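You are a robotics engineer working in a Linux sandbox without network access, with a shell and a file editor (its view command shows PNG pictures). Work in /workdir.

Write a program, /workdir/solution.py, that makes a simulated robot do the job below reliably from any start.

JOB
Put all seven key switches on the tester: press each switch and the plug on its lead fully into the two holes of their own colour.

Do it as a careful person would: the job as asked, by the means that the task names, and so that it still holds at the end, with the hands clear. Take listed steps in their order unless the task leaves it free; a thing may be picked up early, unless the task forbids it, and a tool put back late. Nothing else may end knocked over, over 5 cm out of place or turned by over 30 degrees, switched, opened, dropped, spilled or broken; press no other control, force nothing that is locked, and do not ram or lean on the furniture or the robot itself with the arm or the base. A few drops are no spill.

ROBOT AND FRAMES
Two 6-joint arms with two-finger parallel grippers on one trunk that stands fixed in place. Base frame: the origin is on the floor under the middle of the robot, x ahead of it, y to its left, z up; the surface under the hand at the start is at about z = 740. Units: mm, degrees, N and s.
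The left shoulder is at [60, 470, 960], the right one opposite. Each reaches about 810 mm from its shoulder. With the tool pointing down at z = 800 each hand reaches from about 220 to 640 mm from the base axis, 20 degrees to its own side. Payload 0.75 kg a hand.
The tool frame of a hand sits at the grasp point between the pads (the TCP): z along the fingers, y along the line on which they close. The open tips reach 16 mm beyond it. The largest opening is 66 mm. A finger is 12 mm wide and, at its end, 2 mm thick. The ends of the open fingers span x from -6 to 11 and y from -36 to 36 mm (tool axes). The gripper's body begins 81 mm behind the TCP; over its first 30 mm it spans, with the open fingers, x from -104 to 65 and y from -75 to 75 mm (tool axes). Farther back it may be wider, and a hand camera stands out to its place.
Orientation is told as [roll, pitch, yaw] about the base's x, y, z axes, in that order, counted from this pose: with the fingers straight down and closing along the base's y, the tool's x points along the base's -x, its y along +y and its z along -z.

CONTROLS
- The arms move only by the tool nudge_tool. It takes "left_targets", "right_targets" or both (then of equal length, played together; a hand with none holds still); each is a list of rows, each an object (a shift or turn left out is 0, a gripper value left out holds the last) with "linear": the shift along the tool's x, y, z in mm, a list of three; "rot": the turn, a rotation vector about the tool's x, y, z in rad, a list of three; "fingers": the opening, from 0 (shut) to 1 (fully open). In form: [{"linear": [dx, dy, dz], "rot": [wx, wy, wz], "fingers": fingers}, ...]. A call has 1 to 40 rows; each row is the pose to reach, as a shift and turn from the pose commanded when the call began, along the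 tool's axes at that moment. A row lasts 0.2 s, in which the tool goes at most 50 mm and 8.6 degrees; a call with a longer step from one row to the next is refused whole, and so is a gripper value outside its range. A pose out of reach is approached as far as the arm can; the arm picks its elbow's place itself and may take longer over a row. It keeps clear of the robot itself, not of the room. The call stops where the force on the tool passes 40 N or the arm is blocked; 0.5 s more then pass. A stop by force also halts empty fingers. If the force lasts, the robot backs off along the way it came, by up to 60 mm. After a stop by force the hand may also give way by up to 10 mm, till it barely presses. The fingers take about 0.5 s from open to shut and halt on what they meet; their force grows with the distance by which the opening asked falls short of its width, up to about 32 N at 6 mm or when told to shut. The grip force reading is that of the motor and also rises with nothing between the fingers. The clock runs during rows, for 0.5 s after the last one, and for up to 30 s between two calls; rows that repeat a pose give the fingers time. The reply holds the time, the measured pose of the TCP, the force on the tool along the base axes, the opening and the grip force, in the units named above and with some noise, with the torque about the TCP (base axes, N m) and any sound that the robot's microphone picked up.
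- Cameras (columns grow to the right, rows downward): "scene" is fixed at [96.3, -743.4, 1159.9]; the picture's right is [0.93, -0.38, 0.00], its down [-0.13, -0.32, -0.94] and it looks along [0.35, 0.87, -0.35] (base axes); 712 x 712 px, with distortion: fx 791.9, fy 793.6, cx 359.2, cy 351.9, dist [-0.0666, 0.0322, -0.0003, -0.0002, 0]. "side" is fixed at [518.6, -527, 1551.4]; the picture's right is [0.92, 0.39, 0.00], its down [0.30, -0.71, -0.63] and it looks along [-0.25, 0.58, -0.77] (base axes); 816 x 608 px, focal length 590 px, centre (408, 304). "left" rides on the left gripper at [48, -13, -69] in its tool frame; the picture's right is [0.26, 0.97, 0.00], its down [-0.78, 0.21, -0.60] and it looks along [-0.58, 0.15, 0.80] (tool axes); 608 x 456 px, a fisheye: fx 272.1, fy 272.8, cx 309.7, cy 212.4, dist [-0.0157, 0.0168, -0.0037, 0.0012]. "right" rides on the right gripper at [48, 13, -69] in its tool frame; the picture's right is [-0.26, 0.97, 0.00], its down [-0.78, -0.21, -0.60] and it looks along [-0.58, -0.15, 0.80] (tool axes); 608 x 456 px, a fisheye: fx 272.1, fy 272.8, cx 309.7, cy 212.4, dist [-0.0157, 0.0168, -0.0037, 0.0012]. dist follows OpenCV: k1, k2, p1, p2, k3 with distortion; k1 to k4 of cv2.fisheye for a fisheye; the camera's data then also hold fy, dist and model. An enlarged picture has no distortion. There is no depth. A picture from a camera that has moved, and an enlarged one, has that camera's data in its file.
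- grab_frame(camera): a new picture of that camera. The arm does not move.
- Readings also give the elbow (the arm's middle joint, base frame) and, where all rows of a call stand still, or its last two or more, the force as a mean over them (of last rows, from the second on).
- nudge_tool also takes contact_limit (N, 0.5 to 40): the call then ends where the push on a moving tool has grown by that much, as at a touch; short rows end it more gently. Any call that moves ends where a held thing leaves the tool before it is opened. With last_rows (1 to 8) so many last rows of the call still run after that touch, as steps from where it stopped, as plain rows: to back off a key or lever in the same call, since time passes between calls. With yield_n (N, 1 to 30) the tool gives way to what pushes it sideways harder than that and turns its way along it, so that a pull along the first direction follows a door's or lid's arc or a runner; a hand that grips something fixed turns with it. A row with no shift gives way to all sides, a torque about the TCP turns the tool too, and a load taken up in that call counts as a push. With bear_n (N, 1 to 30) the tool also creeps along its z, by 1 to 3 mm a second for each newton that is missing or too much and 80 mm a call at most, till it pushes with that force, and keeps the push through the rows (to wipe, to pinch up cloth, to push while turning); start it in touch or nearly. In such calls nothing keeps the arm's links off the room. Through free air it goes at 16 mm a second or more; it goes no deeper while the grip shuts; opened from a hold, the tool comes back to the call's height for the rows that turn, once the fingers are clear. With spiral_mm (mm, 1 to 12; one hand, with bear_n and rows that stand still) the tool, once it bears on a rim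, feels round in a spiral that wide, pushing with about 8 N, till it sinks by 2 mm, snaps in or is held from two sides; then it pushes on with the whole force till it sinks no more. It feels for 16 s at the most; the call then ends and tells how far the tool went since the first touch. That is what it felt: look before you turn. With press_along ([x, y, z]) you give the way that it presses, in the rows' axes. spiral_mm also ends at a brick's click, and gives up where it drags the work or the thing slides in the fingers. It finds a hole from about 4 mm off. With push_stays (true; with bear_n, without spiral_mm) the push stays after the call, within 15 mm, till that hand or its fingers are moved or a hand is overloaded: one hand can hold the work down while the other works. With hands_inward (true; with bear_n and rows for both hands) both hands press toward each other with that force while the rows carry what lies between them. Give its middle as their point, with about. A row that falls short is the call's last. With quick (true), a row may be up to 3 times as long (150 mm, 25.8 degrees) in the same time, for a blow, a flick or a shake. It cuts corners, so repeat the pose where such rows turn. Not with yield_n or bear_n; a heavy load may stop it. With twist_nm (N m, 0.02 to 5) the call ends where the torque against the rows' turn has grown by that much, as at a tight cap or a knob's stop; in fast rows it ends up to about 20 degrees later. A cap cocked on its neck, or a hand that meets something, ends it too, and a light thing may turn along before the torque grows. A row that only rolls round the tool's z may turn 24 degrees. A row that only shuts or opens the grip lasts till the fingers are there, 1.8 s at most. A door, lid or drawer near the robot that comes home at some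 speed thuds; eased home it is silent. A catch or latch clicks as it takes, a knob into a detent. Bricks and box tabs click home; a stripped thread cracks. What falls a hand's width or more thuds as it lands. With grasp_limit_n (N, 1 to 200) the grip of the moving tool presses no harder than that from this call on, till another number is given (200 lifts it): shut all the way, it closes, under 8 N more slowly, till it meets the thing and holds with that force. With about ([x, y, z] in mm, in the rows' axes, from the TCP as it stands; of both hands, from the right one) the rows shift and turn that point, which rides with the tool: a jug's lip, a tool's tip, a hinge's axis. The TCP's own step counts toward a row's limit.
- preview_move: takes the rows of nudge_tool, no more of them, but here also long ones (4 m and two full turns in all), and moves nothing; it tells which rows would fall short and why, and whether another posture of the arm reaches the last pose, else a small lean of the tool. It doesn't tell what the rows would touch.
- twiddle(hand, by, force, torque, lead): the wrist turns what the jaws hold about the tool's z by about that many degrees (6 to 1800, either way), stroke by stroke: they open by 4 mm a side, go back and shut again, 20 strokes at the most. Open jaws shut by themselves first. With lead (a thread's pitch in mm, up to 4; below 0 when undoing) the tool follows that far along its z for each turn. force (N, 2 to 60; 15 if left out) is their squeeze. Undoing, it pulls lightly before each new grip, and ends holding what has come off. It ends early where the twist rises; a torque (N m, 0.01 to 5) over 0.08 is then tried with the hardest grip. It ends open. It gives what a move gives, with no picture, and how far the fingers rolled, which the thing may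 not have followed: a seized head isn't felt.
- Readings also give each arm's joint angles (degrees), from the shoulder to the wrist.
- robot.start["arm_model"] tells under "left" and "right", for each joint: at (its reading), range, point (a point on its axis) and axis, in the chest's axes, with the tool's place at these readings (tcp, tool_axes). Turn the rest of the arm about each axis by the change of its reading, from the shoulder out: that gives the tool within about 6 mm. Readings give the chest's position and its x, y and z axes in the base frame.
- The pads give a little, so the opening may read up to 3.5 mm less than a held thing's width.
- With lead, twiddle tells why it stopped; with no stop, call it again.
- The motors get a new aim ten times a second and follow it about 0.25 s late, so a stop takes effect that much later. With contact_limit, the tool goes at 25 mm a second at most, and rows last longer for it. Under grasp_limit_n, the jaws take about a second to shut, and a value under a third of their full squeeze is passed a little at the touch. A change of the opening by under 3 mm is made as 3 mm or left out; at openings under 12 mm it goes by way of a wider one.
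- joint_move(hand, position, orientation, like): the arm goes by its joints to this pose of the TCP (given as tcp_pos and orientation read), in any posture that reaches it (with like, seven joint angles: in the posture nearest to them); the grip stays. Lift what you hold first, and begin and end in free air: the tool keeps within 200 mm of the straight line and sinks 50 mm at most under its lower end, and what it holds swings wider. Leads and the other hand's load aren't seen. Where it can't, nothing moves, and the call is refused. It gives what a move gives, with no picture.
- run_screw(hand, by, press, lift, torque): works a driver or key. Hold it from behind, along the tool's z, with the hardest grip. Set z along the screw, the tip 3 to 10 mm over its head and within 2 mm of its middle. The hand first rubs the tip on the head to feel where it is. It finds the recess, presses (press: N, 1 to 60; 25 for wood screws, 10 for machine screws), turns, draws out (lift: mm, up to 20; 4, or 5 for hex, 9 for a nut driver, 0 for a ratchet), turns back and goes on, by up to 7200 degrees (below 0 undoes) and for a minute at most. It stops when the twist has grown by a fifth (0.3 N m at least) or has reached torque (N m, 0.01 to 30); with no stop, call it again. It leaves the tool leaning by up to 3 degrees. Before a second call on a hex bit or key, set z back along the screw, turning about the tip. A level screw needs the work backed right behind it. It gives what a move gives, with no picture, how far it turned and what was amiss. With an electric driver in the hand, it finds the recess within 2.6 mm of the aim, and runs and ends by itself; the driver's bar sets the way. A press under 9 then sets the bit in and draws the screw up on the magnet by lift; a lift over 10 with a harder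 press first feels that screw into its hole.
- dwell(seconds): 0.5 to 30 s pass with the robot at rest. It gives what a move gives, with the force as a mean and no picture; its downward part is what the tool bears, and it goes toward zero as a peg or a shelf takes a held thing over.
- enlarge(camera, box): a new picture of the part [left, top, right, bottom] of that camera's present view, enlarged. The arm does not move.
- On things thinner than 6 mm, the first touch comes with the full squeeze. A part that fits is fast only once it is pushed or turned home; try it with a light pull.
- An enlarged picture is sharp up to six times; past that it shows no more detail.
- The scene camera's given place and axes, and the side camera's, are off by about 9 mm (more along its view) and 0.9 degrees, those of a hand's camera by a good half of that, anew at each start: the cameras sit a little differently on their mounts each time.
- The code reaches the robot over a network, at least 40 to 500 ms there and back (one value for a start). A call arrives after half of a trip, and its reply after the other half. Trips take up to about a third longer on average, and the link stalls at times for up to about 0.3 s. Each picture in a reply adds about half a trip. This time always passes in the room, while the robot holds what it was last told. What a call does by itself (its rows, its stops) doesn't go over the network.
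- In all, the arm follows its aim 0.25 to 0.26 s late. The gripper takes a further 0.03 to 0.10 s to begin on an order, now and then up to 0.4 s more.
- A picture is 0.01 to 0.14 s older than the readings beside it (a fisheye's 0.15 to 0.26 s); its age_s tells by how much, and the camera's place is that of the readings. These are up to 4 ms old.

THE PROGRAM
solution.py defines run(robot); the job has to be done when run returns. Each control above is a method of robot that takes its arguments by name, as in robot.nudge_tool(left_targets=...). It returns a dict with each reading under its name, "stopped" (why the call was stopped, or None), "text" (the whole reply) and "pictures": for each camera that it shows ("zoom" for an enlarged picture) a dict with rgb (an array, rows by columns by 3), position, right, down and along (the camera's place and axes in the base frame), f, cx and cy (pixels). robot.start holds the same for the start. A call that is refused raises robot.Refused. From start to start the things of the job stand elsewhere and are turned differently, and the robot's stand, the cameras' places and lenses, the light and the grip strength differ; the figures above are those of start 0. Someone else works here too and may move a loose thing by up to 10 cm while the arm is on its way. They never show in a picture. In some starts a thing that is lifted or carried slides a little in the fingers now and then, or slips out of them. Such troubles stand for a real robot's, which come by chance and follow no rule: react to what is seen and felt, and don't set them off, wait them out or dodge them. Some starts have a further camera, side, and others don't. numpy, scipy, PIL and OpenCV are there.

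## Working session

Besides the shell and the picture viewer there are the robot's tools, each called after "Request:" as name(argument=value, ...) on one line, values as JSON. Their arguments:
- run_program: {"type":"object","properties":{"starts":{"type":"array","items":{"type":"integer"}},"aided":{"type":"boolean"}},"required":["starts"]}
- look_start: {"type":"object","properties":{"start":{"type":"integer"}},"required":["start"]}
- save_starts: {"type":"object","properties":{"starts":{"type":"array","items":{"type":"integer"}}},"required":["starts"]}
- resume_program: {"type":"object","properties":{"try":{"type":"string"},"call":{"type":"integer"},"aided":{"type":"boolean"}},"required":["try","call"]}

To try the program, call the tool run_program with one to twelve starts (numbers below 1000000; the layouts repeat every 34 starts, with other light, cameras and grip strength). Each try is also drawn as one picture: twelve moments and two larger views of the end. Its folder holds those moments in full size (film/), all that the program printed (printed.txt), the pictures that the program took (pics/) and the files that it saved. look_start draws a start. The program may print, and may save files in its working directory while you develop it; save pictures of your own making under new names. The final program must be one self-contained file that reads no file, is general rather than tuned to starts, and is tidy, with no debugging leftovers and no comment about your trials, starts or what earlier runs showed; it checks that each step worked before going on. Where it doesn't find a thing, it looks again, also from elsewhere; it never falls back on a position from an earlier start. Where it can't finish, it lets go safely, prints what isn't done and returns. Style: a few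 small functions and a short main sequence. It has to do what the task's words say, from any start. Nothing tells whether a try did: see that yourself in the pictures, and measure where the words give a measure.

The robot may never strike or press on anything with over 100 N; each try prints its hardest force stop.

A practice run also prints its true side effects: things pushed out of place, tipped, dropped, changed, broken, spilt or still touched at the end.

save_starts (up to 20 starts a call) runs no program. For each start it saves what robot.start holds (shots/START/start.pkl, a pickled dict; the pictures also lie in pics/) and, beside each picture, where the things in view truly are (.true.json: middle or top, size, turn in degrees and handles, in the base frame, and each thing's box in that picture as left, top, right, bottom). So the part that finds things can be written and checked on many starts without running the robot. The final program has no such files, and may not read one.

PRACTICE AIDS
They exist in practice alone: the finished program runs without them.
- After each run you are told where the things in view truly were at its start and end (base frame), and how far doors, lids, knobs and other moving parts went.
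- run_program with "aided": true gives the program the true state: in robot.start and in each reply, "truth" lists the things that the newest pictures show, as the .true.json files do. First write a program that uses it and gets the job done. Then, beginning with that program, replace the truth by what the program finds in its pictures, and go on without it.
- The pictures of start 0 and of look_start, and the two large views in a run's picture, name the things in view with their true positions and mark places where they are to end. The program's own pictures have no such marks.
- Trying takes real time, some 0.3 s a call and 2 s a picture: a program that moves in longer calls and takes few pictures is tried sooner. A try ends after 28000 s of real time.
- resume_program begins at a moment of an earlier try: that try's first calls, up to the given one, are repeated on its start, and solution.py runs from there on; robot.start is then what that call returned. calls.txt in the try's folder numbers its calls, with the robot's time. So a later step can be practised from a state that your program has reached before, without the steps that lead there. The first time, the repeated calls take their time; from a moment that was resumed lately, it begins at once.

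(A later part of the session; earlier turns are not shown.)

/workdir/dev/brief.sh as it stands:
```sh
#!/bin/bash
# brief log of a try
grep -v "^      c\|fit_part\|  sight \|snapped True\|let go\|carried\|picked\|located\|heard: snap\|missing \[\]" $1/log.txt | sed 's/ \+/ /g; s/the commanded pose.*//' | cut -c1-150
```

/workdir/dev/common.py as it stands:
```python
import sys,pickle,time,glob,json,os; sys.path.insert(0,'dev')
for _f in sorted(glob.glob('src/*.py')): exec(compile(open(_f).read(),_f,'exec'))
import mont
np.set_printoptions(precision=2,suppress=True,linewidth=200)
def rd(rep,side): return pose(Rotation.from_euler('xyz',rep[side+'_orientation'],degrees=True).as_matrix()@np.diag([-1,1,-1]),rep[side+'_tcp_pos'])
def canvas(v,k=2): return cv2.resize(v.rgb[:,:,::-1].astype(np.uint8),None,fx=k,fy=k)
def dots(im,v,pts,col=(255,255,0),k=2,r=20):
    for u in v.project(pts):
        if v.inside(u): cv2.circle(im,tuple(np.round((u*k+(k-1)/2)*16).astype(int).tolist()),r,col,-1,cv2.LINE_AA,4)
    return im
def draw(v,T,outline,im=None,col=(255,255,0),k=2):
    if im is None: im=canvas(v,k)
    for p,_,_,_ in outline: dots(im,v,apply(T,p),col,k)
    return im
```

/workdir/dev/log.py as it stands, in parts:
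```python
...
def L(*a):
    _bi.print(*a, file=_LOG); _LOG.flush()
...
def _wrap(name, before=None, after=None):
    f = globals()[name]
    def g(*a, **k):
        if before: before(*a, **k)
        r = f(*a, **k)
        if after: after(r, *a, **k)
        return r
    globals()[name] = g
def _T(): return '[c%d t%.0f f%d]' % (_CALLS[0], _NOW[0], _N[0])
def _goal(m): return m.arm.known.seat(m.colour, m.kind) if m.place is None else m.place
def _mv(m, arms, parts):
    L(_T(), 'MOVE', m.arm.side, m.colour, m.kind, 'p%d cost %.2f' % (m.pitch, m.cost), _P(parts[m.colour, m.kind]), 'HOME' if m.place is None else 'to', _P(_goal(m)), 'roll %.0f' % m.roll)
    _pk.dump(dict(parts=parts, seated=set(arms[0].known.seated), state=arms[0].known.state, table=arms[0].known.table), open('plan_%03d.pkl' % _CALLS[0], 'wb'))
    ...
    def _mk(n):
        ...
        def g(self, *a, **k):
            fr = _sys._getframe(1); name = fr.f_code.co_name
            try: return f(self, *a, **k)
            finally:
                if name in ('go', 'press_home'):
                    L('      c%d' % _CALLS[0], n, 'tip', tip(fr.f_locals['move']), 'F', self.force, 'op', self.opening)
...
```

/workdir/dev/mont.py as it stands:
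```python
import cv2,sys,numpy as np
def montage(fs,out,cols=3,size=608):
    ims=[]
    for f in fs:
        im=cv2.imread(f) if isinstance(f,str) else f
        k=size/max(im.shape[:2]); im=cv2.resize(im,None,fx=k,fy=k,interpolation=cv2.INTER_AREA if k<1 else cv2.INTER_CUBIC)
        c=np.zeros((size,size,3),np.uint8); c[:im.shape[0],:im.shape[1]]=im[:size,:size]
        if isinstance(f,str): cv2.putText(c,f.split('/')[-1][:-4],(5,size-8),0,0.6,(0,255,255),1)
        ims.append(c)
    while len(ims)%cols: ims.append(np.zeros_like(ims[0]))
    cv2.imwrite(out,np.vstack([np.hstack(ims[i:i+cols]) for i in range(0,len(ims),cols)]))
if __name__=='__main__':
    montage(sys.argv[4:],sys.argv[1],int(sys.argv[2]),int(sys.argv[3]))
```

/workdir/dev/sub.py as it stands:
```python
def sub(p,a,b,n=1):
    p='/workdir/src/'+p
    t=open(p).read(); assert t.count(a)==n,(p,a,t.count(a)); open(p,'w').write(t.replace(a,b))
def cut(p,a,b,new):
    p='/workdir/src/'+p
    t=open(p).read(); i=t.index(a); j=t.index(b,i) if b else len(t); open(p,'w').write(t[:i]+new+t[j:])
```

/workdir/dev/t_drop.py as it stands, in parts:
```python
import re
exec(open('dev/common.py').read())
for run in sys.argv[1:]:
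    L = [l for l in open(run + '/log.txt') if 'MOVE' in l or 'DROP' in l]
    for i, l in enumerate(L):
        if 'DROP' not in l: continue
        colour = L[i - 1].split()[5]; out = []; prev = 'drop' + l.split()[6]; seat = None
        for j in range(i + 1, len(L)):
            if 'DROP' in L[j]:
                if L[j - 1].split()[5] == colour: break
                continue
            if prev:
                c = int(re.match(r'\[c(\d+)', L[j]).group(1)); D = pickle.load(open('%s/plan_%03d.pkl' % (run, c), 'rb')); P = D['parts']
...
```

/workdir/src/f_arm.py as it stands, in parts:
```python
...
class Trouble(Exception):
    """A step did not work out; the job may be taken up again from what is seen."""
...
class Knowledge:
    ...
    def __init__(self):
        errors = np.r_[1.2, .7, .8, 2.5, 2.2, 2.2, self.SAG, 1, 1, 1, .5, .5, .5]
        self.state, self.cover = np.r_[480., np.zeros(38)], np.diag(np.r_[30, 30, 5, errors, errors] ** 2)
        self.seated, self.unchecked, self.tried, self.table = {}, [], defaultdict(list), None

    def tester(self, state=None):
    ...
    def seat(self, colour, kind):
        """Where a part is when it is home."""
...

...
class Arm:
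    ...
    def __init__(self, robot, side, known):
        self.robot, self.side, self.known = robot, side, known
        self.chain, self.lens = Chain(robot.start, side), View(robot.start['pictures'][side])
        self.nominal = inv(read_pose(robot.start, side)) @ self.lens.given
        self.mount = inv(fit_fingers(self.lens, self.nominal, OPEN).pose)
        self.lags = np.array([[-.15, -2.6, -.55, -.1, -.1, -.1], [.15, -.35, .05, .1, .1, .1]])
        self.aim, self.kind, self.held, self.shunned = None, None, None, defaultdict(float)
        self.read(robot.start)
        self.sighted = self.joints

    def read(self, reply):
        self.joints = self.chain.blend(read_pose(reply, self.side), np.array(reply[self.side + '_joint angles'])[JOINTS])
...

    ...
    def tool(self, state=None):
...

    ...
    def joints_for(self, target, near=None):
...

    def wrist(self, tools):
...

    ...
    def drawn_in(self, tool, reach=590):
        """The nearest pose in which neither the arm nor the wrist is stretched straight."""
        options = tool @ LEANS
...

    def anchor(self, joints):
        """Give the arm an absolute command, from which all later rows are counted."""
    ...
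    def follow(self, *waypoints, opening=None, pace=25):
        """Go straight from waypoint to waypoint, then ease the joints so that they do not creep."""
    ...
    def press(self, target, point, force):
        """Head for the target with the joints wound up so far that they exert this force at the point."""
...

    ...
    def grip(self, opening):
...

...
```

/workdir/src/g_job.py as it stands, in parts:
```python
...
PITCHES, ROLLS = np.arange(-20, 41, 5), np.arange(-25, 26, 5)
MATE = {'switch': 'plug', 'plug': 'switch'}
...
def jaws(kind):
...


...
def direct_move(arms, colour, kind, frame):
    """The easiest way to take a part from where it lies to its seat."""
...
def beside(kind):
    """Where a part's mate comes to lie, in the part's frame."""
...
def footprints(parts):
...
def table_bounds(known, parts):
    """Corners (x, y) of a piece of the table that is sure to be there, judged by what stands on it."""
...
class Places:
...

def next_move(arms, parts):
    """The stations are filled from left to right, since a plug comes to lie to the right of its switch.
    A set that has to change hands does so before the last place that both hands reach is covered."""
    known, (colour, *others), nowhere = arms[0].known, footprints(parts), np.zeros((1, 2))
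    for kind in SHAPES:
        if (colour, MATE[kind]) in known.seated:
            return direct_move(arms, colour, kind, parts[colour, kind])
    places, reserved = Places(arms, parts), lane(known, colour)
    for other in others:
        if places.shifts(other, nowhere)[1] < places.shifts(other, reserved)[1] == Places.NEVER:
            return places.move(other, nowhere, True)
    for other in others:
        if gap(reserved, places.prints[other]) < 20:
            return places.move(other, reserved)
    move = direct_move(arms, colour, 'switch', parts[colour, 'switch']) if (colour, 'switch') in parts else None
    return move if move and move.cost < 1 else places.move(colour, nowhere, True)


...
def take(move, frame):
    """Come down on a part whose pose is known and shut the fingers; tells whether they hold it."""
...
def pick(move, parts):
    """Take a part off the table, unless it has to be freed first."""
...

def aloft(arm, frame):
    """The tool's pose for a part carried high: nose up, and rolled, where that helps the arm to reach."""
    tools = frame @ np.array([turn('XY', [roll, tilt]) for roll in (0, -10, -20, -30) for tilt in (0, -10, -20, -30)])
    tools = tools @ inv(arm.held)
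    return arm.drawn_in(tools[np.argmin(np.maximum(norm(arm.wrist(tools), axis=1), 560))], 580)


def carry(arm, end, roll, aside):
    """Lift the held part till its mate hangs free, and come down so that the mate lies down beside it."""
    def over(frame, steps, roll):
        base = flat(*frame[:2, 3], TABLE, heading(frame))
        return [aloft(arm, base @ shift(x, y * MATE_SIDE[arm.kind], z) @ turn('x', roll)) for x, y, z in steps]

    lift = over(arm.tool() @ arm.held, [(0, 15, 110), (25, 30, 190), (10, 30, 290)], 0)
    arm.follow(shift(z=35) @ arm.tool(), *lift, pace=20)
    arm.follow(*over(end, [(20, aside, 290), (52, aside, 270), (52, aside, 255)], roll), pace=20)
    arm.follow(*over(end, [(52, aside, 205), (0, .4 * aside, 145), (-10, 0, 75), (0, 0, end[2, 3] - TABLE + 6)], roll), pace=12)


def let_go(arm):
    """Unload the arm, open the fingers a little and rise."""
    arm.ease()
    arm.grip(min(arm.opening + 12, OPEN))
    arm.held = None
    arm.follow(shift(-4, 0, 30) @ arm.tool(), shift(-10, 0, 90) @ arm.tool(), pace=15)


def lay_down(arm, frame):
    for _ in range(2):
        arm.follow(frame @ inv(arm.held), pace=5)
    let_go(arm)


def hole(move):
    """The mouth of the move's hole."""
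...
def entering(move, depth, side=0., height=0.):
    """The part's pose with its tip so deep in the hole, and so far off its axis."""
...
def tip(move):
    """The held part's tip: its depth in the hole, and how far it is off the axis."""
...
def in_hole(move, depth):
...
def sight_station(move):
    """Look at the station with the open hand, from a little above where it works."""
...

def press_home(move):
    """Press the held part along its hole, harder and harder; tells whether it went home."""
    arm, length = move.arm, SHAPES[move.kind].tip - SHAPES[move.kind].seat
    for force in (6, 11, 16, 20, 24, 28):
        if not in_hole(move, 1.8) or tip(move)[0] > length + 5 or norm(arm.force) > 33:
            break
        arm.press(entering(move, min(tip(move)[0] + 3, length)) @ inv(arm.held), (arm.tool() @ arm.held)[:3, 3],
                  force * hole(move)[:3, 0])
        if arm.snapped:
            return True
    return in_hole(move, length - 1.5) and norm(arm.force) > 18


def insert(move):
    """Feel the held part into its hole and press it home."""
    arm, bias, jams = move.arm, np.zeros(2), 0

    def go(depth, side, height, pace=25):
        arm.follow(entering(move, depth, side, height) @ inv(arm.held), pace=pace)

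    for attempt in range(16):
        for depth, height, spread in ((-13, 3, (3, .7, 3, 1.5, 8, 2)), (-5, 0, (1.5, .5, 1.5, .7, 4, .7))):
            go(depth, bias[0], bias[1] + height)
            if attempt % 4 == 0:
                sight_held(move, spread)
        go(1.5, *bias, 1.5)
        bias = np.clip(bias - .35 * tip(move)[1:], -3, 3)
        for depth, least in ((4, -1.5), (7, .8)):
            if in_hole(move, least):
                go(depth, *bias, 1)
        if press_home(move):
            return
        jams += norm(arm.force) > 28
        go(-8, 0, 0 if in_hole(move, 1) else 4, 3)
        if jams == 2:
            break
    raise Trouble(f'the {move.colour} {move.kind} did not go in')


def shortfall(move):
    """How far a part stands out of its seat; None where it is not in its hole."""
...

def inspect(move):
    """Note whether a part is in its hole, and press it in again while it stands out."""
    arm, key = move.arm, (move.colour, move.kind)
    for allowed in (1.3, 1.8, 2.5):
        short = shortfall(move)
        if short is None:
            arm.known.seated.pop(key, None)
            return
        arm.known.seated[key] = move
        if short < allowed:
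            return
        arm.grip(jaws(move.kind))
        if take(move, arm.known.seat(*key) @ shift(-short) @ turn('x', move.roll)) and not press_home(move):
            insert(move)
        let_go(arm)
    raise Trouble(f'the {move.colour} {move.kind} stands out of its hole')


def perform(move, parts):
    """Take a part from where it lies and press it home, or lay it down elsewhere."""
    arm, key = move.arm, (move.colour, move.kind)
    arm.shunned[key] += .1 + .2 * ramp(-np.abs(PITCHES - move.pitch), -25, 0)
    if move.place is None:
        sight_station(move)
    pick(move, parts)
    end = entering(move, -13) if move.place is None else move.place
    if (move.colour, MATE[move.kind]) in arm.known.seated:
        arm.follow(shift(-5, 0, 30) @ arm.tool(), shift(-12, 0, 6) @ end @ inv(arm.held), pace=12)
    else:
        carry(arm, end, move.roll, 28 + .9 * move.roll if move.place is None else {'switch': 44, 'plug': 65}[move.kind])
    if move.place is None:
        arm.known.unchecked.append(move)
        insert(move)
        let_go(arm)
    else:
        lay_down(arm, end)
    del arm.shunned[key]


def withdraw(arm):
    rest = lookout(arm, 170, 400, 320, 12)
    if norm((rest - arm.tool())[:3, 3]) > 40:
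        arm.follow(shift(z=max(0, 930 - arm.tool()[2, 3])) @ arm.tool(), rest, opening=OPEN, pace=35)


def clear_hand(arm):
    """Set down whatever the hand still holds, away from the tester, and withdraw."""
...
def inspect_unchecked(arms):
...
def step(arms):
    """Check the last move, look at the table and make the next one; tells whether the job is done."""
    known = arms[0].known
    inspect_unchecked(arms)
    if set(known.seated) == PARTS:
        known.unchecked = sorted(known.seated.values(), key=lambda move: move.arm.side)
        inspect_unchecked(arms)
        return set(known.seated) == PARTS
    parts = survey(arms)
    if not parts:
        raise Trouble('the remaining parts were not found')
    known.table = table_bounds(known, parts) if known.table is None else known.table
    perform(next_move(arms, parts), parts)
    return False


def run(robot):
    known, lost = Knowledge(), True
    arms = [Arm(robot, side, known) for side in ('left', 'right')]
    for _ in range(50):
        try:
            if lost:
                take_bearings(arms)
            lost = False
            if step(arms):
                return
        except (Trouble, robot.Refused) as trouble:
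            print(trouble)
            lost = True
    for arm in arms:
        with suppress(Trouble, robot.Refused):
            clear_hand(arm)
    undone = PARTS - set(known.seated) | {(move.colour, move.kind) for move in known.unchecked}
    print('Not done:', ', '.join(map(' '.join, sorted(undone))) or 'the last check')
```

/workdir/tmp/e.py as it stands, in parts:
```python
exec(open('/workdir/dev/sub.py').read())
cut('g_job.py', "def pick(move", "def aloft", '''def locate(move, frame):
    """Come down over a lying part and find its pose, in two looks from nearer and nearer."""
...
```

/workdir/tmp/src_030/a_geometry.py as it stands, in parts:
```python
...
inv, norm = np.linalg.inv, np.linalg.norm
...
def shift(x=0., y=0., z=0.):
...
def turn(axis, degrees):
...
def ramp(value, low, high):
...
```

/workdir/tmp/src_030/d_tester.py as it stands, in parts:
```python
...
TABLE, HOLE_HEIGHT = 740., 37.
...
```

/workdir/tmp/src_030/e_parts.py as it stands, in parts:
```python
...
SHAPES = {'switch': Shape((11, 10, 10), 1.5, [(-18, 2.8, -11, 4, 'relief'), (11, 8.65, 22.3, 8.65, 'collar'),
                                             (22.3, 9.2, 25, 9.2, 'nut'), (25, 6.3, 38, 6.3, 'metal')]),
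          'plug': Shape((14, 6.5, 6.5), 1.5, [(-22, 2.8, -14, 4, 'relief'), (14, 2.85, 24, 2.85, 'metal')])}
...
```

```bash
cd /workdir && python3 - <<'E'
exec(open('dev/sub.py').read())
cut('g_job.py', "def aloft(arm, frame):", "def carry(", '''def aloft(arm, frame):
    """The tool's pose for a part that is carried: nose up, and high up also rolled, where that helps the arm to reach."""
    shares = ramp(frame[2, 3] - TABLE, np.array([75, 45]), np.array([200, 75]))
    leans = np.array([turn('XY', shares * (roll, tilt)) for roll in (0, -10, -20, -30) for tilt in (0, -10, -20, -30)])
    tools = frame @ leans @ inv(arm.held)
    return arm.drawn_in(tools[np.argmin(np.maximum(norm(arm.wrist(tools), axis=1), 560))], 580)


''')
cut('g_job.py', "def next_move(arms, parts):", "    places, reserved = Places", '''def completion(arms, parts, done):
    """The move that seats the mate of a seated part; if that cannot be taken, the seated part's move is done anew."""
    mate = done.colour, MATE[done.kind]
    move = direct_move(arms, *mate, parts[mate]) if mate in parts else None
    return move if move and move.cost < 1.2 else done


def next_move(arms, parts):
    """The stations are filled from left to right, since a plug comes to lie to the right of its switch.
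    A set that has to change hands does so before the last place that both hands reach is covered."""
    known, nowhere = arms[0].known, np.zeros((1, 2))
    for (colour, kind), done in known.seated.items():
        if (colour, MATE[kind]) not in known.seated:
            return completion(arms, parts, done)
    if not parts:
        raise Trouble('the remaining parts were not found')
    known.table = table_bounds(known, parts) if known.table is None else known.table
    colour, *others = footprints(parts)
''')
cut('g_job.py', "def inspect(move):", "def withdraw(arm):", '''def regrip(move, short):
    """Take hold of a part that is in its hole."""
    move.arm.grip(jaws(move.kind))
    return take(move, move.arm.known.seat(move.colour, move.kind) @ shift(-short) @ turn('x', move.roll))


def inspect(move):
    """Note whether a part is in its hole, and press it in again while it stands out."""
    arm, key = move.arm, (move.colour, move.kind)
    for allowed in (1.3, 1.8, 2.5):
        short = shortfall(move)
        if short is None:
            arm.known.seated.pop(key, None)
            return
        arm.known.seated[key] = move
        if short < allowed:
            return
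        if regrip(move, short) and not press_home(move):
            insert(move)
        let_go(arm)
    raise Trouble(f'the {move.colour} {move.kind} stands out of its hole')


def pull_out(move):
    """Draw a seated part out of its hole again."""
    arm = move.arm
    if not regrip(move, 0):
        raise Trouble(f'the {move.colour} {move.kind} was not taken hold of')
    del arm.known.seated[move.colour, move.kind]
    arm.shunned.clear()
    for force in (8, 14, 20, 26, 30):
        if tip(move)[0] > 4:
            push(move, tip(move)[0] - 5, -force)
    arm.follow(entering(move, -13) @ inv(arm.held), pace=3)


def swing(move, parts):
    """How far to the side of its place a part is brought, for its mate to land there.  A switch goes wider from
    the time when its plug is seen to lie too far to the left, as it does when the set has been turned over."""
    known, colour = move.arm.known, move.colour
    if move.kind == 'plug':
        return 65
    plug = inv(parts.get((colour, 'switch'), known.seat(colour, 'switch'))) @ parts.get((colour, 'plug'), beside('switch'))
    offset = plug[1, 3] + 55 if (colour, 'plug') in parts else 40 * ((colour, 'switch') not in parts)
    if abs(offset) > 22:
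        known.wider[colour] = np.clip(known.wider[colour] + np.clip(offset, -30, 50), 0, 80)
    return known.wider[colour] + (28 + .9 * move.roll if move.place is None else 52)


def perform(move, parts):
    """Take a part from where it is and press it home, or lay it down elsewhere."""
    arm, known, key = move.arm, move.arm.known, (move.colour, move.kind)
    arm.shunned[key] += .1 + .2 * ramp(-np.abs(PITCHES - move.pitch), -25, 0)
    if move.place is None:
        known.unchecked.append(move)
        sight_station(move)
    if key not in known.seated:
        pick(move, parts)
    else:
        pull_out(move)
        if move.kind == 'plug':
            return clear_hand(arm)
    end = entering(move, -13) if move.place is None else move.place
    if (move.colour, MATE[move.kind]) in known.seated:
        rise = {'switch': 70, 'plug': 30}[move.kind]
        arm.follow(shift(-5, 0, rise) @ arm.tool(), shift(-12, 0, rise - 24) @ end @ inv(arm.held), pace=12)
    else:
        carry(arm, end, move.roll, swing(move, parts))
    if move.place is None:
        insert(move)
        let_go(arm)
    else:
        lay_down(arm, end)
    arm.shunned.pop(key, None)


''')
cut('g_job.py', "def press_home(move):", "def insert(move):", '''def push(move, depth, force):
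    """Head for a depth in the hole, with this force along it."""
    arm = move.arm
    arm.press(entering(move, depth) @ inv(arm.held), (arm.tool() @ arm.held)[:3, 3], force * hole(move)[:3, 0])


def press_home(move):
    """Press the held part along its hole, harder and harder; tells whether it went home."""
    arm, length = move.arm, SHAPES[move.kind].tip - SHAPES[move.kind].seat
    for force in (6, 11, 16, 20, 24, 28):
        if not in_hole(move, 1.8) or tip(move)[0] > length + 5 or norm(arm.force) > 33:
            break
        push(move, min(tip(move)[0] + 3, length), force)
        if arm.snapped:
            return True
    return in_hole(move, length - 1.5) and norm(arm.force) > 18


''')
sub('g_job.py', '''    if not parts:
        raise Trouble('the remaining parts were not found')
    known.table = table_bounds(known, parts) if known.table is None else known.table
    perform(''', '''    perform(''')
sub('g_job.py', '''    arm.held = None
    withdraw(arm)
''', '''    arm.held = None
    withdraw(arm)
    if arm.joints[4] < 0:
        arm.anchor(arm.joints_for(arm.tool(), arm.first))
''')
sub('g_job.py', "range(50)", "range(60)")
sub('f_arm.py', "        self.sighted = self.joints\n\n    def read", "        self.first = self.sighted = self.joints\n\n    def read")
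sub('f_arm.py', "        self.seated, self.unchecked, self.tried, self.table = {}, [], defaultdict(list), None\n", "        self.seated, self.unchecked, self.table = {}, [], None\n        self.tried, self.wider = defaultdict(list), defaultdict(float)\n")
E
sed -i "s/^def _mv(m, arms, parts):/def _mv(m, arms, parts):\n    if (m.colour, m.kind) not in parts: L(_T(), 'REDO'); parts = {**parts, (m.colour, m.kind): _goal(m)}/; s/if name in ('go', 'press_home'):/if name in ('go', 'push', 'pull_out'):/" dev/log.py
cat >> dev/log.py <<'E'
_wrap('swing', after=lambda r, m, parts: L(_T(), '  wider', m.arm.known.wider[m.colour]) if m.arm.known.wider[m.colour] else None)
E
cat dev/build.py
```

```text
import sys,glob
t=''.join(open(f).read() for f in sorted(glob.glob('/workdir/src/*.py')))
for f in sys.argv[1:]: t+=open(f).read()
open('/workdir/solution.py','w').write(t)
compile(t,'solution.py','exec')
```

```bash
cd /workdir && python3 - <<'E'
exec(open('dev/sub.py').read())
cut('g_job.py', "    plug = inv(parts.get(", "    if abs(offset) > 22", '''    switch = parts.get((colour, 'switch'), known.seat(colour, 'switch'))
    offset = 55 + (inv(switch) @ parts.get((colour, 'plug'), switch @ shift(y=-25)))[1, 3]
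''')
sub('g_job.py', '''        known.unchecked.append(move)
        sight_station(move)
''', '''        sight_station(move)
''')
sub('g_job.py', '''    if move.place is None:
        insert(move)
''', '''    if move.place is None:
        known.unchecked.append(move)
        insert(move)
''')
sub('g_job.py', '''    arm = move.arm
    if not regrip(move, 0):
''', '''    arm = move.arm
    arm.known.unchecked.append(move)
    if not regrip(move, 0):
''')
E
export OMP_NUM_THREADS=1 OPENBLAS_NUM_THREADS=1; (python3 dev/t_path.py 0 "range(0,34,2)" > tmp/p0.txt 2>&1 & python3 dev/t_path.py 0 "range(1,34,2)" > tmp/p1.txt 2>&1; wait); cat tmp/p0.txt tmp/p1.txt | cut -c1-170 | head -30
```

```text
314 moves; j5 percentiles [12.08 15.03 20.06 32.54] turn miss [0. 0. 0.]
   j5 10 locate j4 91 locate jump 50 miss 0.0 0.0 left yellow switch 40 [347. 499.] -57 None
319 moves; j5 percentiles [ 9.51 14.44 20.96 32.06] turn miss [0. 0. 0.]
```

```bash
cd /workdir && cat > dev/drop2.py <<'E'

# ================= practice only: drop the first sets from high up, pull one switch out again, and stop early
_DR = np.random.default_rng(); _carry = carry; _dropped = set(); _cur = [None]; _forced = []
_perform = perform
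def perform(move, parts):
    _cur[0] = move; _perform(move, parts)
def carry(arm, *a):
    m = _cur[0]
    if m.place is not None or m.colour in _dropped: return _carry(arm, *a)
    _dropped.add(m.colour); left = [_DR.integers(4, 9)]; k = left[0]; follow = arm.follow
    def f(*w, **kw):
        if len(w) < left[0]:
            left[0] -= len(w); return follow(*w, **kw)
        follow(*w[:left[0]], **kw); z = (arm.tool() @ arm.held)[:3, 3]; arm.grip(45); arm.grip(0)
        L(_T(), 'DROP at waypoint', k, z); raise Trouble('dropped')
    arm.follow = f
    try: _carry(arm, *a)
    finally: del arm.follow
_completion = completion
def completion(arms, parts, done):
    if FORCE and not _forced: _forced.append(1); return done
    return _completion(arms, parts, done)
_step = step; _steps = [0]
def step(arms):
    inspect_unchecked(arms); _steps[0] += 1
    if len(arms[0].known.seated) >= STOP or _steps[0] > 24: L('STOP', len(arms[0].known.seated)); return True
    return _step(arms)
def print(*a): L('PRINT', *a)
FORCE, STOP = True, 4
E
python3 dev/build.py dev/hooks.py dev/log.py dev/drop2.py
```

```text
(no output)
```

Request:
run_program(starts=[1,2,3,4,6,7,8,9])

```text
start 1: the program ran to its end; ended at 673 s after 331 calls; force stops 0; side effects: none; picture: runs/031_start1/film.png
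truly, at the start (base frame, mm): red switch lead middle [359.0, -135.0, 744.0]; red key switch middle [427.0, -115.0, 750.0], turned -96.0 degrees; red test plug middle [424.0, -167.0, 746.0], turned -96.0 degrees; white switch lead middle [307.0, 311.0, 744.0]; white key switch middle [368.0, 349.0, 750.0], turned -81.0 degrees; white test plug middle [378.0, 298.0, 746.0], turned -81.0 degrees; green switch lead middle [299.0, -223.0, 744.0]; green key switch middle [370.0, -217.0, 750.0], turned -107.0 degrees; green test plug middle [357.0, -267.0, 746.0], turned -107.0 degrees; orange switch lead middle [301.0, 171.0, 744.0]; orange key switch middle [359.0, 213.0, 750.0], turned -76.0 degrees; orange test plug middle [373.0, 163.0, 746.0], turned -76.0 degrees; blue switch lead middle [345.0, -359.0, 744.0]; blue key switch middle [406.0, -323.0, 750.0], turned -81.0 degrees; blue test plug middle [416.0, -374.0, 746.0], turned -81.0 degrees; yellow switch lead middle [285.0, -9.0, 744.0]
truly, at the end (base frame, mm): red switch lead middle [409.0, 194.0, 766.0]; red key switch middle [471.0, 221.0, 777.0], turned -85.0 degrees; red test plug middle [476.0, 181.0, 777.0], turned -84.0 degrees; white switch lead middle [426.0, 98.0, 774.0]; white key switch middle [478.0, 137.0, 776.0], turned 95.0 degrees; white test plug middle [484.0, 97.0, 777.0], turned 96.0 degrees; green switch lead middle [299.0, -223.0, 744.0]; green key switch middle [370.0, -217.0, 750.0], turned -107.0 degrees; green test plug middle [357.0, -267.0, 746.0], turned -107.0 degrees; orange switch lead middle [440.0, 429.0, 744.0]; orange key switch middle [518.0, 449.0, 750.0], turned -94.0 degrees; orange test plug middle [493.0, 385.0, 746.0], turned -103.0 degrees; blue switch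 lead middle [345.0, -359.0, 744.0]; blue key switch middle [406.0, -323.0, 750.0], turned -81.0 degrees; blue test plug middle [416.0, -374.0, 746.0], turned -81.0 degrees; yellow switch lead middle [285.0, -10.0, 744.0]

start 2: the program ran to its end; ended at 693 s after 357 calls; force stops 0; side effects: none; picture: runs/031_start2/film.png
truly, at the start (base frame, mm): red switch lead middle [231.0, -144.0, 744.0]; red key switch middle [295.0, -114.0, 750.0], turned -86.0 degrees; red test plug middle [300.0, -165.0, 746.0], turned -86.0 degrees; white switch lead middle [371.0, 318.0, 744.0]; white key switch middle [406.0, 380.0, 750.0], turned -52.0 degrees; white test plug middle [440.0, 340.0, 746.0], turned -52.0 degrees; green switch lead middle [264.0, -214.0, 744.0]; green key switch middle [336.0, -222.0, 750.0], turned -118.0 degrees; green test plug middle [312.0, -269.0, 746.0], turned -118.0 degrees; orange switch lead middle [284.0, 211.0, 744.0]; orange key switch middle [355.0, 203.0, 750.0], turned -119.0 degrees; orange test plug middle [331.0, 157.0, 746.0], turned -119.0 degrees; blue switch lead middle [365.0, -396.0, 744.0]; blue key switch middle [434.0, -410.0, 750.0], turned -124.0 degrees; blue test plug middle [407.0, -455.0, 746.0], turned -124.0 degrees; yellow switch lead middle [341.0, -103.0, 744.0]
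truly, at the end (base frame, mm): red switch lead middle [403.0, 247.0, 765.0]; red key switch middle [466.0, 270.0, 777.0], turned -88.0 degrees; red test plug middle [470.0, 230.0, 777.0], turned -87.0 degrees; white switch lead middle [409.0, 156.0, 776.0]; white key switch middle [468.0, 186.0, 776.0], turned 92.0 degrees; white test plug middle [473.0, 146.0, 776.0], turned 81.0 degrees; green switch lead middle [264.0, -214.0, 744.0]; green key switch middle [336.0, -222.0, 750.0], turned -118.0 degrees; green test plug middle [312.0, -269.0, 746.0], turned -118.0 degrees; orange switch lead middle [455.0, 484.0, 744.0]; orange key switch middle [533.0, 504.0, 750.0], turned -94.0 degrees; orange test plug middle [507.0, 437.0, 746.0], turned -105.0 degrees; blue switch lead middle [365.0, -396.0, 744.0]; blue key switch middle [434.0, -410.0, 750.0], turned -124.0 degrees; blue test plug middle [407.0, -455.0, 746.0], turned -124.0 degrees; yellow switch lead middle [341.0, -103.0, 744.0]

start 3: the program ran to its end; ended at 662 s after 324 calls; force stops 0; side effects: none; picture: runs/031_start3/film.png
truly, at the start (base frame, mm): red switch lead middle [422.0, 24.0, 744.0]; red key switch middle [495.0, 24.0, 750.0], turned -115.0 degrees; red test plug middle [475.0, -24.0, 746.0], turned -115.0 degrees; white switch lead middle [342.0, 435.0, 744.0]; white key switch middle [409.0, 463.0, 750.0], turned -90.0 degrees; white test plug middle [411.0, 411.0, 746.0], turned -90.0 degrees; green switch lead middle [273.0, -120.0, 744.0]; green key switch middle [327.0, -73.0, 750.0], turned -71.0 degrees; green test plug middle [345.0, -122.0, 746.0], turned -71.0 degrees; orange switch lead middle [429.0, 240.0, 744.0]; orange key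 switch middle [482.0, 286.0, 750.0], turned -73.0 degrees; orange test plug middle [502.0, 238.0, 746.0], turned -71.0 degrees; blue switch lead middle [317.0, -202.0, 744.0]; blue key switch middle [388.0, -197.0, 750.0], turned -107.0 degrees; blue test plug middle [374.0, -247.0, 746.0], turned -107.0 degrees; yellow switch lead middle [347.0, 53.0, 744.0]
truly, at the end (base frame, mm): red switch lead middle [467.0, 388.0, 767.0]; red key switch middle [531.0, 414.0, 777.0], turned -89.0 degrees; red test plug middle [533.0, 374.0, 777.0], turned -89.0 degrees; white switch lead middle [478.0, 295.0, 774.0]; white key switch middle [531.0, 330.0, 776.0], turned 91.0 degrees; white test plug middle [535.0, 290.0, 777.0], turned 91.0 degrees; green switch lead middle [273.0, -120.0, 744.0]; green key switch middle [327.0, -73.0, 750.0], turned -71.0 degrees; green test plug middle [345.0, -122.0, 746.0], turned -71.0 degrees; orange switch lead middle [257.0, 341.0, 744.0]; orange key switch middle [335.0, 360.0, 750.0], turned -96.0 degrees; orange test plug middle [309.0, 295.0, 746.0], turned -102.0 degrees; blue switch lead middle [317.0, -202.0, 744.0]; blue key switch middle [388.0, -197.0, 750.0], turned -107.0 degrees; blue test plug middle [374.0, -247.0, 746.0], turned -107.0 degrees; yellow switch lead middle [347.0, 53.0, 744.0]

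start 4: the program ran to its end; ended at 921 s after 389 calls; force stops 0; side effects: none; picture: runs/031_start4/film.png
truly, at the start (base frame, mm): red switch lead middle [216.0, -169.0, 744.0]; red key switch middle [265.0, -117.0, 750.0], turned -65.0 degrees; red test plug middle [288.0, -163.0, 746.0], turned -65.0 degrees; white switch lead middle [347.0, 409.0, 744.0]; white key switch middle [418.0, 405.0, 750.0], turned -115.0 degrees; white test plug middle [398.0, 358.0, 746.0], turned -115.0 degrees; green switch lead middle [232.0, -289.0, 744.0]; green key switch middle [274.0, -232.0, 750.0], turned -59.0 degrees; green test plug middle [303.0, -275.0, 746.0], turned -59.0 degrees; orange switch lead middle [258.0, 160.0, 744.0]; orange key switch middle [303.0, 215.0, 750.0], turned -62.0 degrees; orange test plug middle [329.0, 170.0, 746.0], turned -62.0 degrees; blue switch lead middle [347.0, -424.0, 744.0]; blue key switch middle [384.0, -363.0, 750.0], turned -54.0 degrees; blue test plug middle [416.0, -404.0, 746.0], turned -54.0 degrees; yellow switch lead middle [223.0, -62.0, 744.0]
truly, at the end (base frame, mm): red switch lead middle [195.0, -16.0, 759.0]; red key switch middle [229.0, -71.0, 753.0], turned 75.0 degrees; red test plug middle [201.0, -78.0, 746.0], turned -27.0 degrees; white switch lead middle [347.0, 409.0, 744.0]; white key switch middle [418.0, 405.0, 750.0], turned -115.0 degrees; white test plug middle [398.0, 358.0, 746.0], turned -115.0 degrees; green switch lead middle [232.0, -289.0, 744.0]; green key switch middle [274.0, -232.0, 750.0], turned -59.0 degrees; green test plug middle [303.0, -275.0, 746.0], turned -59.0 degrees; orange switch lead middle [337.0, 527.0, 744.0]; orange key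 switch middle [413.0, 548.0, 750.0], turned -93.0 degrees; orange test plug middle [391.0, 488.0, 746.0], turned -98.0 degrees; blue switch lead middle [347.0, -424.0, 744.0]; blue key switch middle [384.0, -363.0, 750.0], turned -54.0 degrees; blue test plug middle [416.0, -404.0, 746.0], turned -54.0 degrees; yellow switch lead middle [413.0, -512.0, 744.0]

start 6: the program ran to its end; ended at 656 s after 317 calls; force stops 0; side effects: none; picture: runs/031_start6/film.png
truly, at the start (base frame, mm): red switch lead middle [261.0, -79.0, 744.0]; red key switch middle [333.0, -76.0, 750.0], turned -110.0 degrees; red test plug middle [317.0, -126.0, 746.0], turned -110.0 degrees; white switch lead middle [259.0, 312.0, 744.0]; white key switch middle [316.0, 356.0, 750.0], turned -75.0 degrees; white test plug middle [332.0, 307.0, 746.0], turned -75.0 degrees; green switch lead middle [235.0, -184.0, 744.0]; green key switch middle [307.0, -185.0, 750.0], turned -113.0 degrees; green test plug middle [288.0, -234.0, 746.0], turned -113.0 degrees; orange switch lead middle [321.0, 247.0, 744.0]; orange key switch middle [392.0, 255.0, 750.0], turned -105.0 degrees; orange test plug middle [379.0, 205.0, 746.0], turned -105.0 degrees; blue switch lead middle [323.0, -350.0, 744.0]; blue key switch middle [368.0, -295.0, 750.0], turned -61.0 degrees; blue test plug middle [394.0, -340.0, 746.0], turned -61.0 degrees; yellow switch lead middle [257.0, 41.0, 744.0]
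truly, at the end (base frame, mm): red switch lead middle [392.0, 261.0, 773.0]; red key switch middle [451.0, 286.0, 776.0], turned 89.0 degrees; red test plug middle [454.0, 246.0, 777.0], turned 84.0 degrees; white switch lead middle [386.0, 183.0, 765.0]; white key switch middle [451.0, 202.0, 777.0], turned -92.0 degrees; white test plug middle [450.0, 162.0, 777.0], turned -91.0 degrees; green switch lead middle [235.0, -184.0, 744.0]; green key switch middle [307.0, -185.0, 750.0], turned -113.0 degrees; green test plug middle [288.0, -234.0, 746.0], turned -113.0 degrees; orange switch lead middle [236.0, 400.0, 744.0]; orange key switch middle [307.0, 365.0, 750.0], turned -136.0 degrees; orange test plug middle [248.0, 331.0, 746.0], turned -143.0 degrees; blue switch lead middle [323.0, -350.0, 744.0]; blue key switch middle [368.0, -295.0, 750.0], turned -61.0 degrees; blue test plug middle [394.0, -340.0, 746.0], turned -61.0 degrees; yellow switch lead middle [257.0, 41.0, 744.0]

start 7: the program ran to its end; ended at 894 s after 467 calls; force stops 0; side effects: none; picture: runs/031_start7/film.png
truly, at the start (base frame, mm): red switch lead middle [327.0, -180.0, 744.0]; red key switch middle [390.0, -147.0, 750.0], turned -84.0 degrees; red test plug middle [396.0, -198.0, 746.0], turned -84.0 degrees; white switch lead middle [282.0, 302.0, 744.0]; white key switch middle [353.0, 311.0, 750.0], turned -105.0 degrees; white test plug middle [341.0, 260.0, 746.0], turned -105.0 degrees; green switch lead middle [237.0, -327.0, 744.0]; green key switch middle [282.0, -271.0, 750.0], turned -61.0 degrees; green test plug middle [309.0, -316.0, 746.0], turned -61.0 degrees; orange switch lead middle [315.0, 144.0, 744.0]; orange key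 switch middle [382.0, 170.0, 750.0], turned -91.0 degrees; orange test plug middle [383.0, 118.0, 746.0], turned -91.0 degrees; blue switch lead middle [287.0, -406.0, 744.0]; blue key switch middle [344.0, -364.0, 750.0], turned -77.0 degrees; blue test plug middle [358.0, -415.0, 746.0], turned -76.0 degrees; yellow switch lead middle [242.0, -137.0, 744.0]
truly, at the end (base frame, mm): red switch lead middle [395.0, 124.0, 765.0]; red key switch middle [458.0, 149.0, 777.0], turned -87.0 degrees; red test plug middle [462.0, 109.0, 777.0], turned -86.0 degrees; white switch lead middle [400.0, 40.0, 766.0]; white key switch middle [463.0, 65.0, 777.0], turned -86.0 degrees; white test plug middle [467.0, 25.0, 777.0], turned -86.0 degrees; green switch lead middle [237.0, -327.0, 744.0]; green key switch middle [282.0, -271.0, 750.0], turned -61.0 degrees; green test plug middle [309.0, -316.0, 746.0], turned -61.0 degrees; orange switch lead middle [409.0, 401.0, 744.0]; orange key switch middle [487.0, 421.0, 750.0], turned -93.0 degrees; orange test plug middle [460.0, 356.0, 746.0], turned -104.0 degrees; blue switch lead middle [287.0, -406.0, 744.0]; blue key switch middle [344.0, -364.0, 750.0], turned -77.0 degrees; blue test plug middle [358.0, -415.0, 746.0], turned -76.0 degrees; yellow switch lead middle [242.0, -137.0, 744.0]

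start 8: the program ran to its end; ended at 627 s after 299 calls; force stops 0; side effects: none; picture: runs/031_start8/film.png
truly, at the start (base frame, mm): red switch lead middle [368.0, -58.0, 744.0]; red key switch middle [442.0, -54.0, 750.0], turned -118.0 degrees; red test plug middle [420.0, -101.0, 746.0], turned -118.0 degrees; white switch lead middle [259.0, 325.0, 744.0]; white key switch middle [319.0, 363.0, 750.0], turned -81.0 degrees; white test plug middle [330.0, 312.0, 746.0], turned -80.0 degrees; green switch lead middle [319.0, -209.0, 744.0]; green key switch middle [384.0, -179.0, 750.0], turned -88.0 degrees; green test plug middle [388.0, -231.0, 746.0], turned -88.0 degrees; orange switch lead middle [390.0, 235.0, 744.0]; orange key switch middle [460.0, 247.0, 750.0], turned -102.0 degrees; orange test plug middle [451.0, 196.0, 746.0], turned -102.0 degrees; blue switch lead middle [458.0, -383.0, 744.0]; blue key switch middle [528.0, -371.0, 750.0], turned -103.0 degrees; blue test plug middle [518.0, -423.0, 746.0], turned -103.0 degrees; yellow switch lead middle [294.0, -14.0, 744.0]
truly, at the end (base frame, mm): red switch lead middle [437.0, 229.0, 765.0]; red key switch middle [499.0, 260.0, 777.0], turned -89.0 degrees; red test plug middle [501.0, 220.0, 777.0], turned -89.0 degrees; white switch lead middle [445.0, 140.0, 776.0]; white key switch middle [500.0, 176.0, 776.0], turned 91.0 degrees; white test plug middle [502.0, 136.0, 777.0], turned 91.0 degrees; green switch lead middle [319.0, -209.0, 744.0]; green key switch middle [384.0, -179.0, 750.0], turned -88.0 degrees; green test plug middle [388.0, -231.0, 746.0], turned -88.0 degrees; orange switch lead middle [452.0, 380.0, 744.0]; orange key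 switch middle [529.0, 402.0, 750.0], turned -92.0 degrees; orange test plug middle [508.0, 341.0, 746.0], turned -98.0 degrees; blue switch lead middle [458.0, -383.0, 744.0]; blue key switch middle [528.0, -371.0, 750.0], turned -103.0 degrees; blue test plug middle [518.0, -423.0, 746.0], turned -103.0 degrees; yellow switch lead middle [294.0, -14.0, 744.0]

start 9: the program ran to its end; ended at 739 s after 376 calls; force stops 0; side effects: none; picture: runs/031_start9/film.png
truly, at the start (base frame, mm): red switch lead middle [313.0, -118.0, 744.0]; red key switch middle [360.0, -65.0, 750.0], turned -64.0 degrees; red test plug middle [385.0, -111.0, 746.0], turned -64.0 degrees; white switch lead middle [351.0, 387.0, 744.0]; white key switch middle [406.0, 433.0, 750.0], turned -72.0 degrees; white test plug middle [423.0, 384.0, 746.0], turned -72.0 degrees; green switch lead middle [409.0, -103.0, 748.0]; green key switch middle [451.0, -45.0, 750.0], turned -83.0 degrees; green test plug middle [459.0, -97.0, 746.0], turned -83.0 degrees; orange switch lead middle [390.0, 286.0, 744.0]; orange key switch middle [461.0, 278.0, 750.0], turned -119.0 degrees; orange test plug middle [438.0, 231.0, 746.0], turned -119.0 degrees; blue switch lead middle [316.0, -296.0, 744.0]; blue key switch middle [386.0, -284.0, 750.0], turned -102.0 degrees; blue test plug middle [376.0, -335.0, 746.0], turned -102.0 degrees; yellow switch lead middle [314.0, 32.0, 744.0]
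truly, at the end (base frame, mm): red switch lead middle [444.0, 235.0, 766.0]; red key switch middle [505.0, 251.0, 777.0], turned 48.0 degrees; red test plug middle [510.0, 211.0, 777.0], turned 33.0 degrees; white switch lead middle [449.0, 150.0, 767.0]; white key switch middle [511.0, 167.0, 777.0], turned -89.0 degrees; white test plug middle [515.0, 127.0, 777.0], turned 159.0 degrees; green switch lead middle [409.0, -103.0, 748.0]; green key switch middle [451.0, -45.0, 750.0], turned -83.0 degrees; green test plug middle [459.0, -97.0, 746.0], turned -83.0 degrees; orange switch lead middle [474.0, 533.0, 744.0]; orange key switch middle [551.0, 554.0, 750.0], turned -94.0 degrees; orange test plug middle [528.0, 489.0, 746.0], turned -101.0 degrees; blue switch lead middle [316.0, -296.0, 744.0]; blue key switch middle [386.0, -284.0, 750.0], turned -102.0 degrees; blue test plug middle [376.0, -335.0, 746.0], turned -102.0 degrees; yellow switch lead middle [314.0, 32.0, 744.0]
```

```bash
cd /workdir; python3 dev/t_drop.py runs/031_*; for d in runs/031_*; do echo "$d $(grep STOP $d/log.txt) redo $(grep -c REDO $d/log.txt) $(grep wider $d/log.txt | awk '{printf "%d ",$NF}') $(grep 'MOVE.*plug.*HOME' $d/log.txt | grep -o 'cost [0-9.]*' | tr '\n' ' ')"; grep PRINT $d/log.txt | grep -v dropped | cut -c1-100 | uniq -c | head -5; done; grep -A12 REDO runs/031_start1/log.txt | cut -c1-140 | head -16; dev/brief.sh runs/031_start4 | head -30 | cut -c1-130
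```

```text
_start1 red drop8 c119 (24 -25 18) HOME c160 (-26 -73 -29)
_start1 white drop8 c262 (-68 117 61) HOME c299 (-36 -41 -70)
_start2 red drop4 c93 (-2 -24 -29) side c122 (9 -61 -10) HOME c158 (-20 -66 -20)
_start2 white drop8 c283 (-27 101 28) HOME c319 (-32 -38 -67)
_start3 red drop8 c73 (47 23 40) HOME c109 (-34 -85 -38)
_start3 white drop8 c261 (-30 109 37) HOME c297 (-41 -39 -69)
_start4 red 
_start6 red drop6 c94 (-57 113 57) HOME c130 (-46 -35 -72)
_start6 white drop6 c256 (19 -73 -7) HOME c292 (-14 -62 -15)
_start7 red drop5 c96 (-7 -84 -17) HOME c132 (-16 -59 -11)
_start7 white drop4 c256 (5 -27 -32) HOME c285 (-21 -44 -63) side c322 (-38 -55 -69) side c349 (-53 -61 -77) side c376 (-15 -97 -42) side c400 (-8 -61 -15)
_start8 red drop7 c72 (11 -30 13) HOME c108 (-30 -75 -40)
_start8 white drop6 c235 (9 79 12) HOME c271 (-46 -35 -72)
_start9 red drop7 c94 (-22 -42 -73) HOME c124 (-42 -49 -83) HOME c153 (-58 -52 -91) HOME c189 (-37 -23 -57)
_start9 white drop4 c314 (-22 -28 -35) HOME c350 (-58 -43 -71)
runs/031_start1 STOP 4 redo 1 29 29 50  cost 0.07 cost 0.89 
runs/031_start2 STOP 4 redo 1 50  cost 0.10 cost 1.00 
      1 PRINT the red switch did not lie free
runs/031_start3 STOP 4 redo 1 50 20 50  cost 0.10 cost 0.11 
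runs/031_start4 STOP 0 redo 0  
     20 PRINT there is no way to shift the red set
runs/031_start6 STOP 4 redo 1 50 50  cost 0.97 cost 0.02 
runs/031_start7 STOP 4 redo 1  cost 0.07 cost 0.46 
      4 PRINT the white switch did not lie free
runs/031_start8 STOP 4 redo 1 24 24 50  cost 0.10 cost 0.23 
runs/031_start9 STOP 4 redo 1 32 26  cost 0.10 cost 0.32 
      2 PRINT the red switch did not lie free
[c160 t342 f45] REDO
[c160 t342 f45] MOVE left red switch p15 cost 0.10 (457 221 777 | 5) HOME (457 221 777 | 5) roll 0
    sight f46 agree 0.99 n 178 tool moved [-0.7   0.64 -0.43]
[c168 t356 f46]   picked; opening 19.1 off [-0.18  0.    1.47] force [-3.   1.5  0.3]
      c169 press tip [ 9.59 -0.55 -0.09] F [15.1 -2.8 -0.7] op 19.1
      ~ 170 heard: pop
      c170 press tip [-6.92 -6.11 -4.1 ] F [ 2.9 -3.1  0.6] op 19.1
      c171 follow tip [-14.28   1.59  -5.72] F [ 1.3 -1.   0. ] op 19.1
[c171 t362 f46]   wider 29.808593183867174
[c174 t375 f46]   carried; opening 19.1
      c175 follow tip [-14.75   0.31   1.94] F [-4.4  3.2 -1. ] op 19.1
    fit_part f47 agree 0.91 [-0.04  0.01 -1.02 -0.13 -4.19  0.47]
    sight f47 agree 1.00 n 22 tool moved [ 0.1  -0.23 -0.34]
[c18 t40 f8] MOVE left orange switch p0 cost 0.28 (300 203 750 | 24) to (413 537 750 | 0) roll 0
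[c42 t102 f14] MOVE right yellow switch p-5 cost 0.27 (266 -22 750 | 23) to (473 -503 750 | 0) roll 0
[c66 t166 f20] MOVE right red switch p-15 cost 0.51 (255 -127 750 | 23) to (273 -43 750 | 0) roll 0
[c90 t225 f26] MOVE left red switch p5 cost 0.64 (274 -43 750 | -3) HOME (364 251 777 | 5) roll 0
 ~ 101 heard: thud
[c102 t252 f29] DROP at waypoint 4 [ 282.42 -74.22 1013.95]
PRINT dropped
PRINT there is no way to shift the red set
PRINT there is no way to shift the red set
PRINT there is no way to shift the red set
PRINT there is no way to shift the red set
PRINT there is no way to shift the red set
PRINT there is no way to shift the red set
PRINT there is no way to shift the red set
PRINT there is no way to shift the red set
PRINT there is no way to shift the red set
PRINT there is no way to shift the red set
PRINT there is no way to shift the red set
PRINT there is no way to shift the red set
PRINT there is no way to shift the red set
PRINT there is no way to shift the red set
PRINT there is no way to shift the red set
PRINT there is no way to shift the red set
PRINT there is no way to shift the red set
PRINT there is no way to shift the red set
PRINT there is no way to shift the red set
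PRINT there is no way to shift the red set
STOP 0
[c389 t920 f151] END
```

```bash
cd /workdir && grep -n survey runs/031_start4/log.txt | sed -n 5,7p; ls runs/031_start4/pics | grep zoom | sed -n 33,36p; python3 dev/mont.py tmp/m.png 2 600 $(ls runs/031_start4/pics/*zoom.png | sed -n '32p;34p')
```

```text
35:[c117 t287 f35] survey 14 missing [] tester [414.19 -17.51   5.48]
37:[c131 t319 f41] survey 14 missing [] tester [413.89 -17.52   5.45]
39:[c145 t352 f47] survey 14 missing [] tester [413.54 -17.56   5.44]
085_zoom.json
085_zoom.png
087_zoom.json
087_zoom.png
```

View /workdir/tmp/m.png

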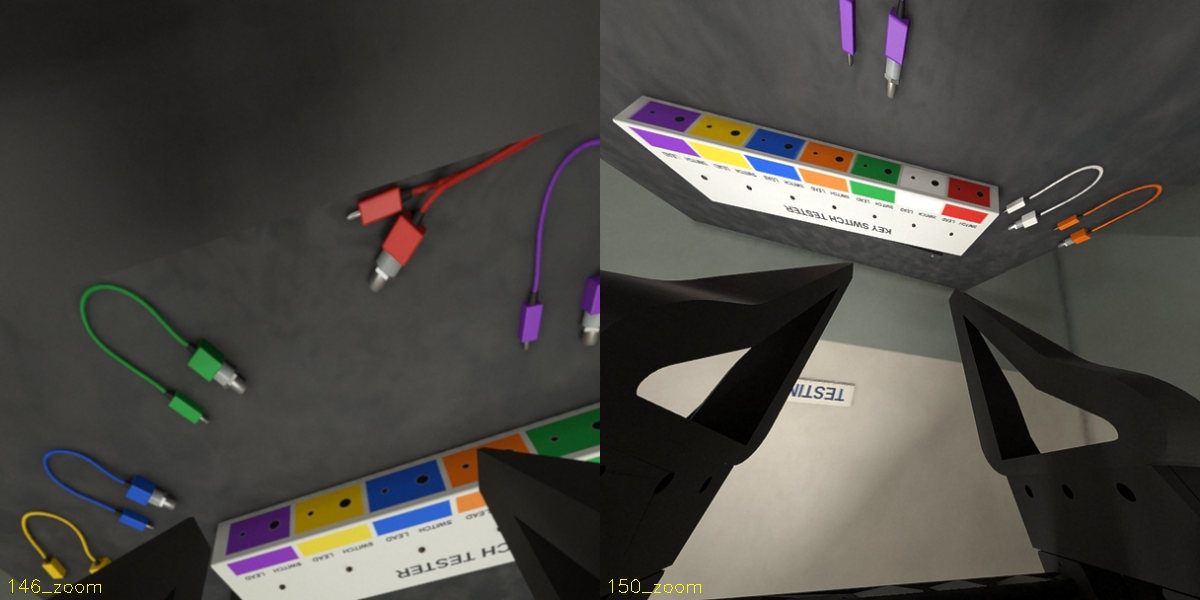

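```bash
cd /workdir && python3 - <<'E'
exec(open('dev/sub.py').read())
cut('g_job.py', "def aloft(arm, frame):", "    tools = frame @ leans", '''def aloft(arm, frame):
    """The tool's pose for a carried part: high up, it is tilted and rolled where that helps the arm to reach."""
    angles = ramp(frame[2, 3] - TABLE, 75, 200) * np.array([0, -10, -20, -30])
    leans = np.array([turn('XY', [roll, tilt]) for roll in angles for tilt in angles])
''')
sub('g_job.py', "np.clip(offset, -30, 50), 0, 80)", "np.clip(offset, -30, 60), 0, 90)")
sub('g_job.py', '''def lay_down(arm, frame):
    for _ in range(2):
        arm.follow(frame @ inv(arm.held), pace=5)
''', '''def lay_down(arm, frame):
    target, arm.held = frame @ inv(arm.held), None
    for _ in range(2):
        arm.follow(target, pace=5)
''')
E
for d in runs/028_* runs/029_start2* runs/030_* runs/031_*; do grep shortfall $d/log.txt | awk -v d=${d#runs/} '{k=$5" "$6; a[k]=a[k]" "$7; if ($7!="None" && ($7>0.75||$7<-0.7)) b[k]=1} END{for(k in b) print d,k,a[k]}'; done; grep -c "snapped False" runs/03*/log.txt | grep -v ":0"
```

```text
028_start11 green plug  0.60 0.89
028_start11 green switch  0.69 0.92
028_start13 blue plug  0.55 0.86
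028_start14 blue switch  37.90 42.48 43.22 39.48 None -0.20 0.04
029_start20 yellow plug  0.65 0.99
029_start20 yellow switch  -0.69 1.21
029_start20 white switch  -0.10 1.18
029_start21 orange switch  -0.15 0.93
029_start21 orange plug  -0.92 0.46
029_start21 yellow switch  -0.35 1.57 0.42
030_start22 blue plug  0.90 1.21
030_start24 orange switch  None None 1.03 0.40
030_start27 orange plug  0.61 0.85
030_start29 red plug  0.82 1.06
030_start29 blue switch  1.23 1.21
030_start30 red switch  1.21 1.10
030_start32 red switch  1.18 1.43 0.28
030_start33 yellow switch  -0.85 -0.42
031_start9 red switch  -0.11 0.91 0.91
```

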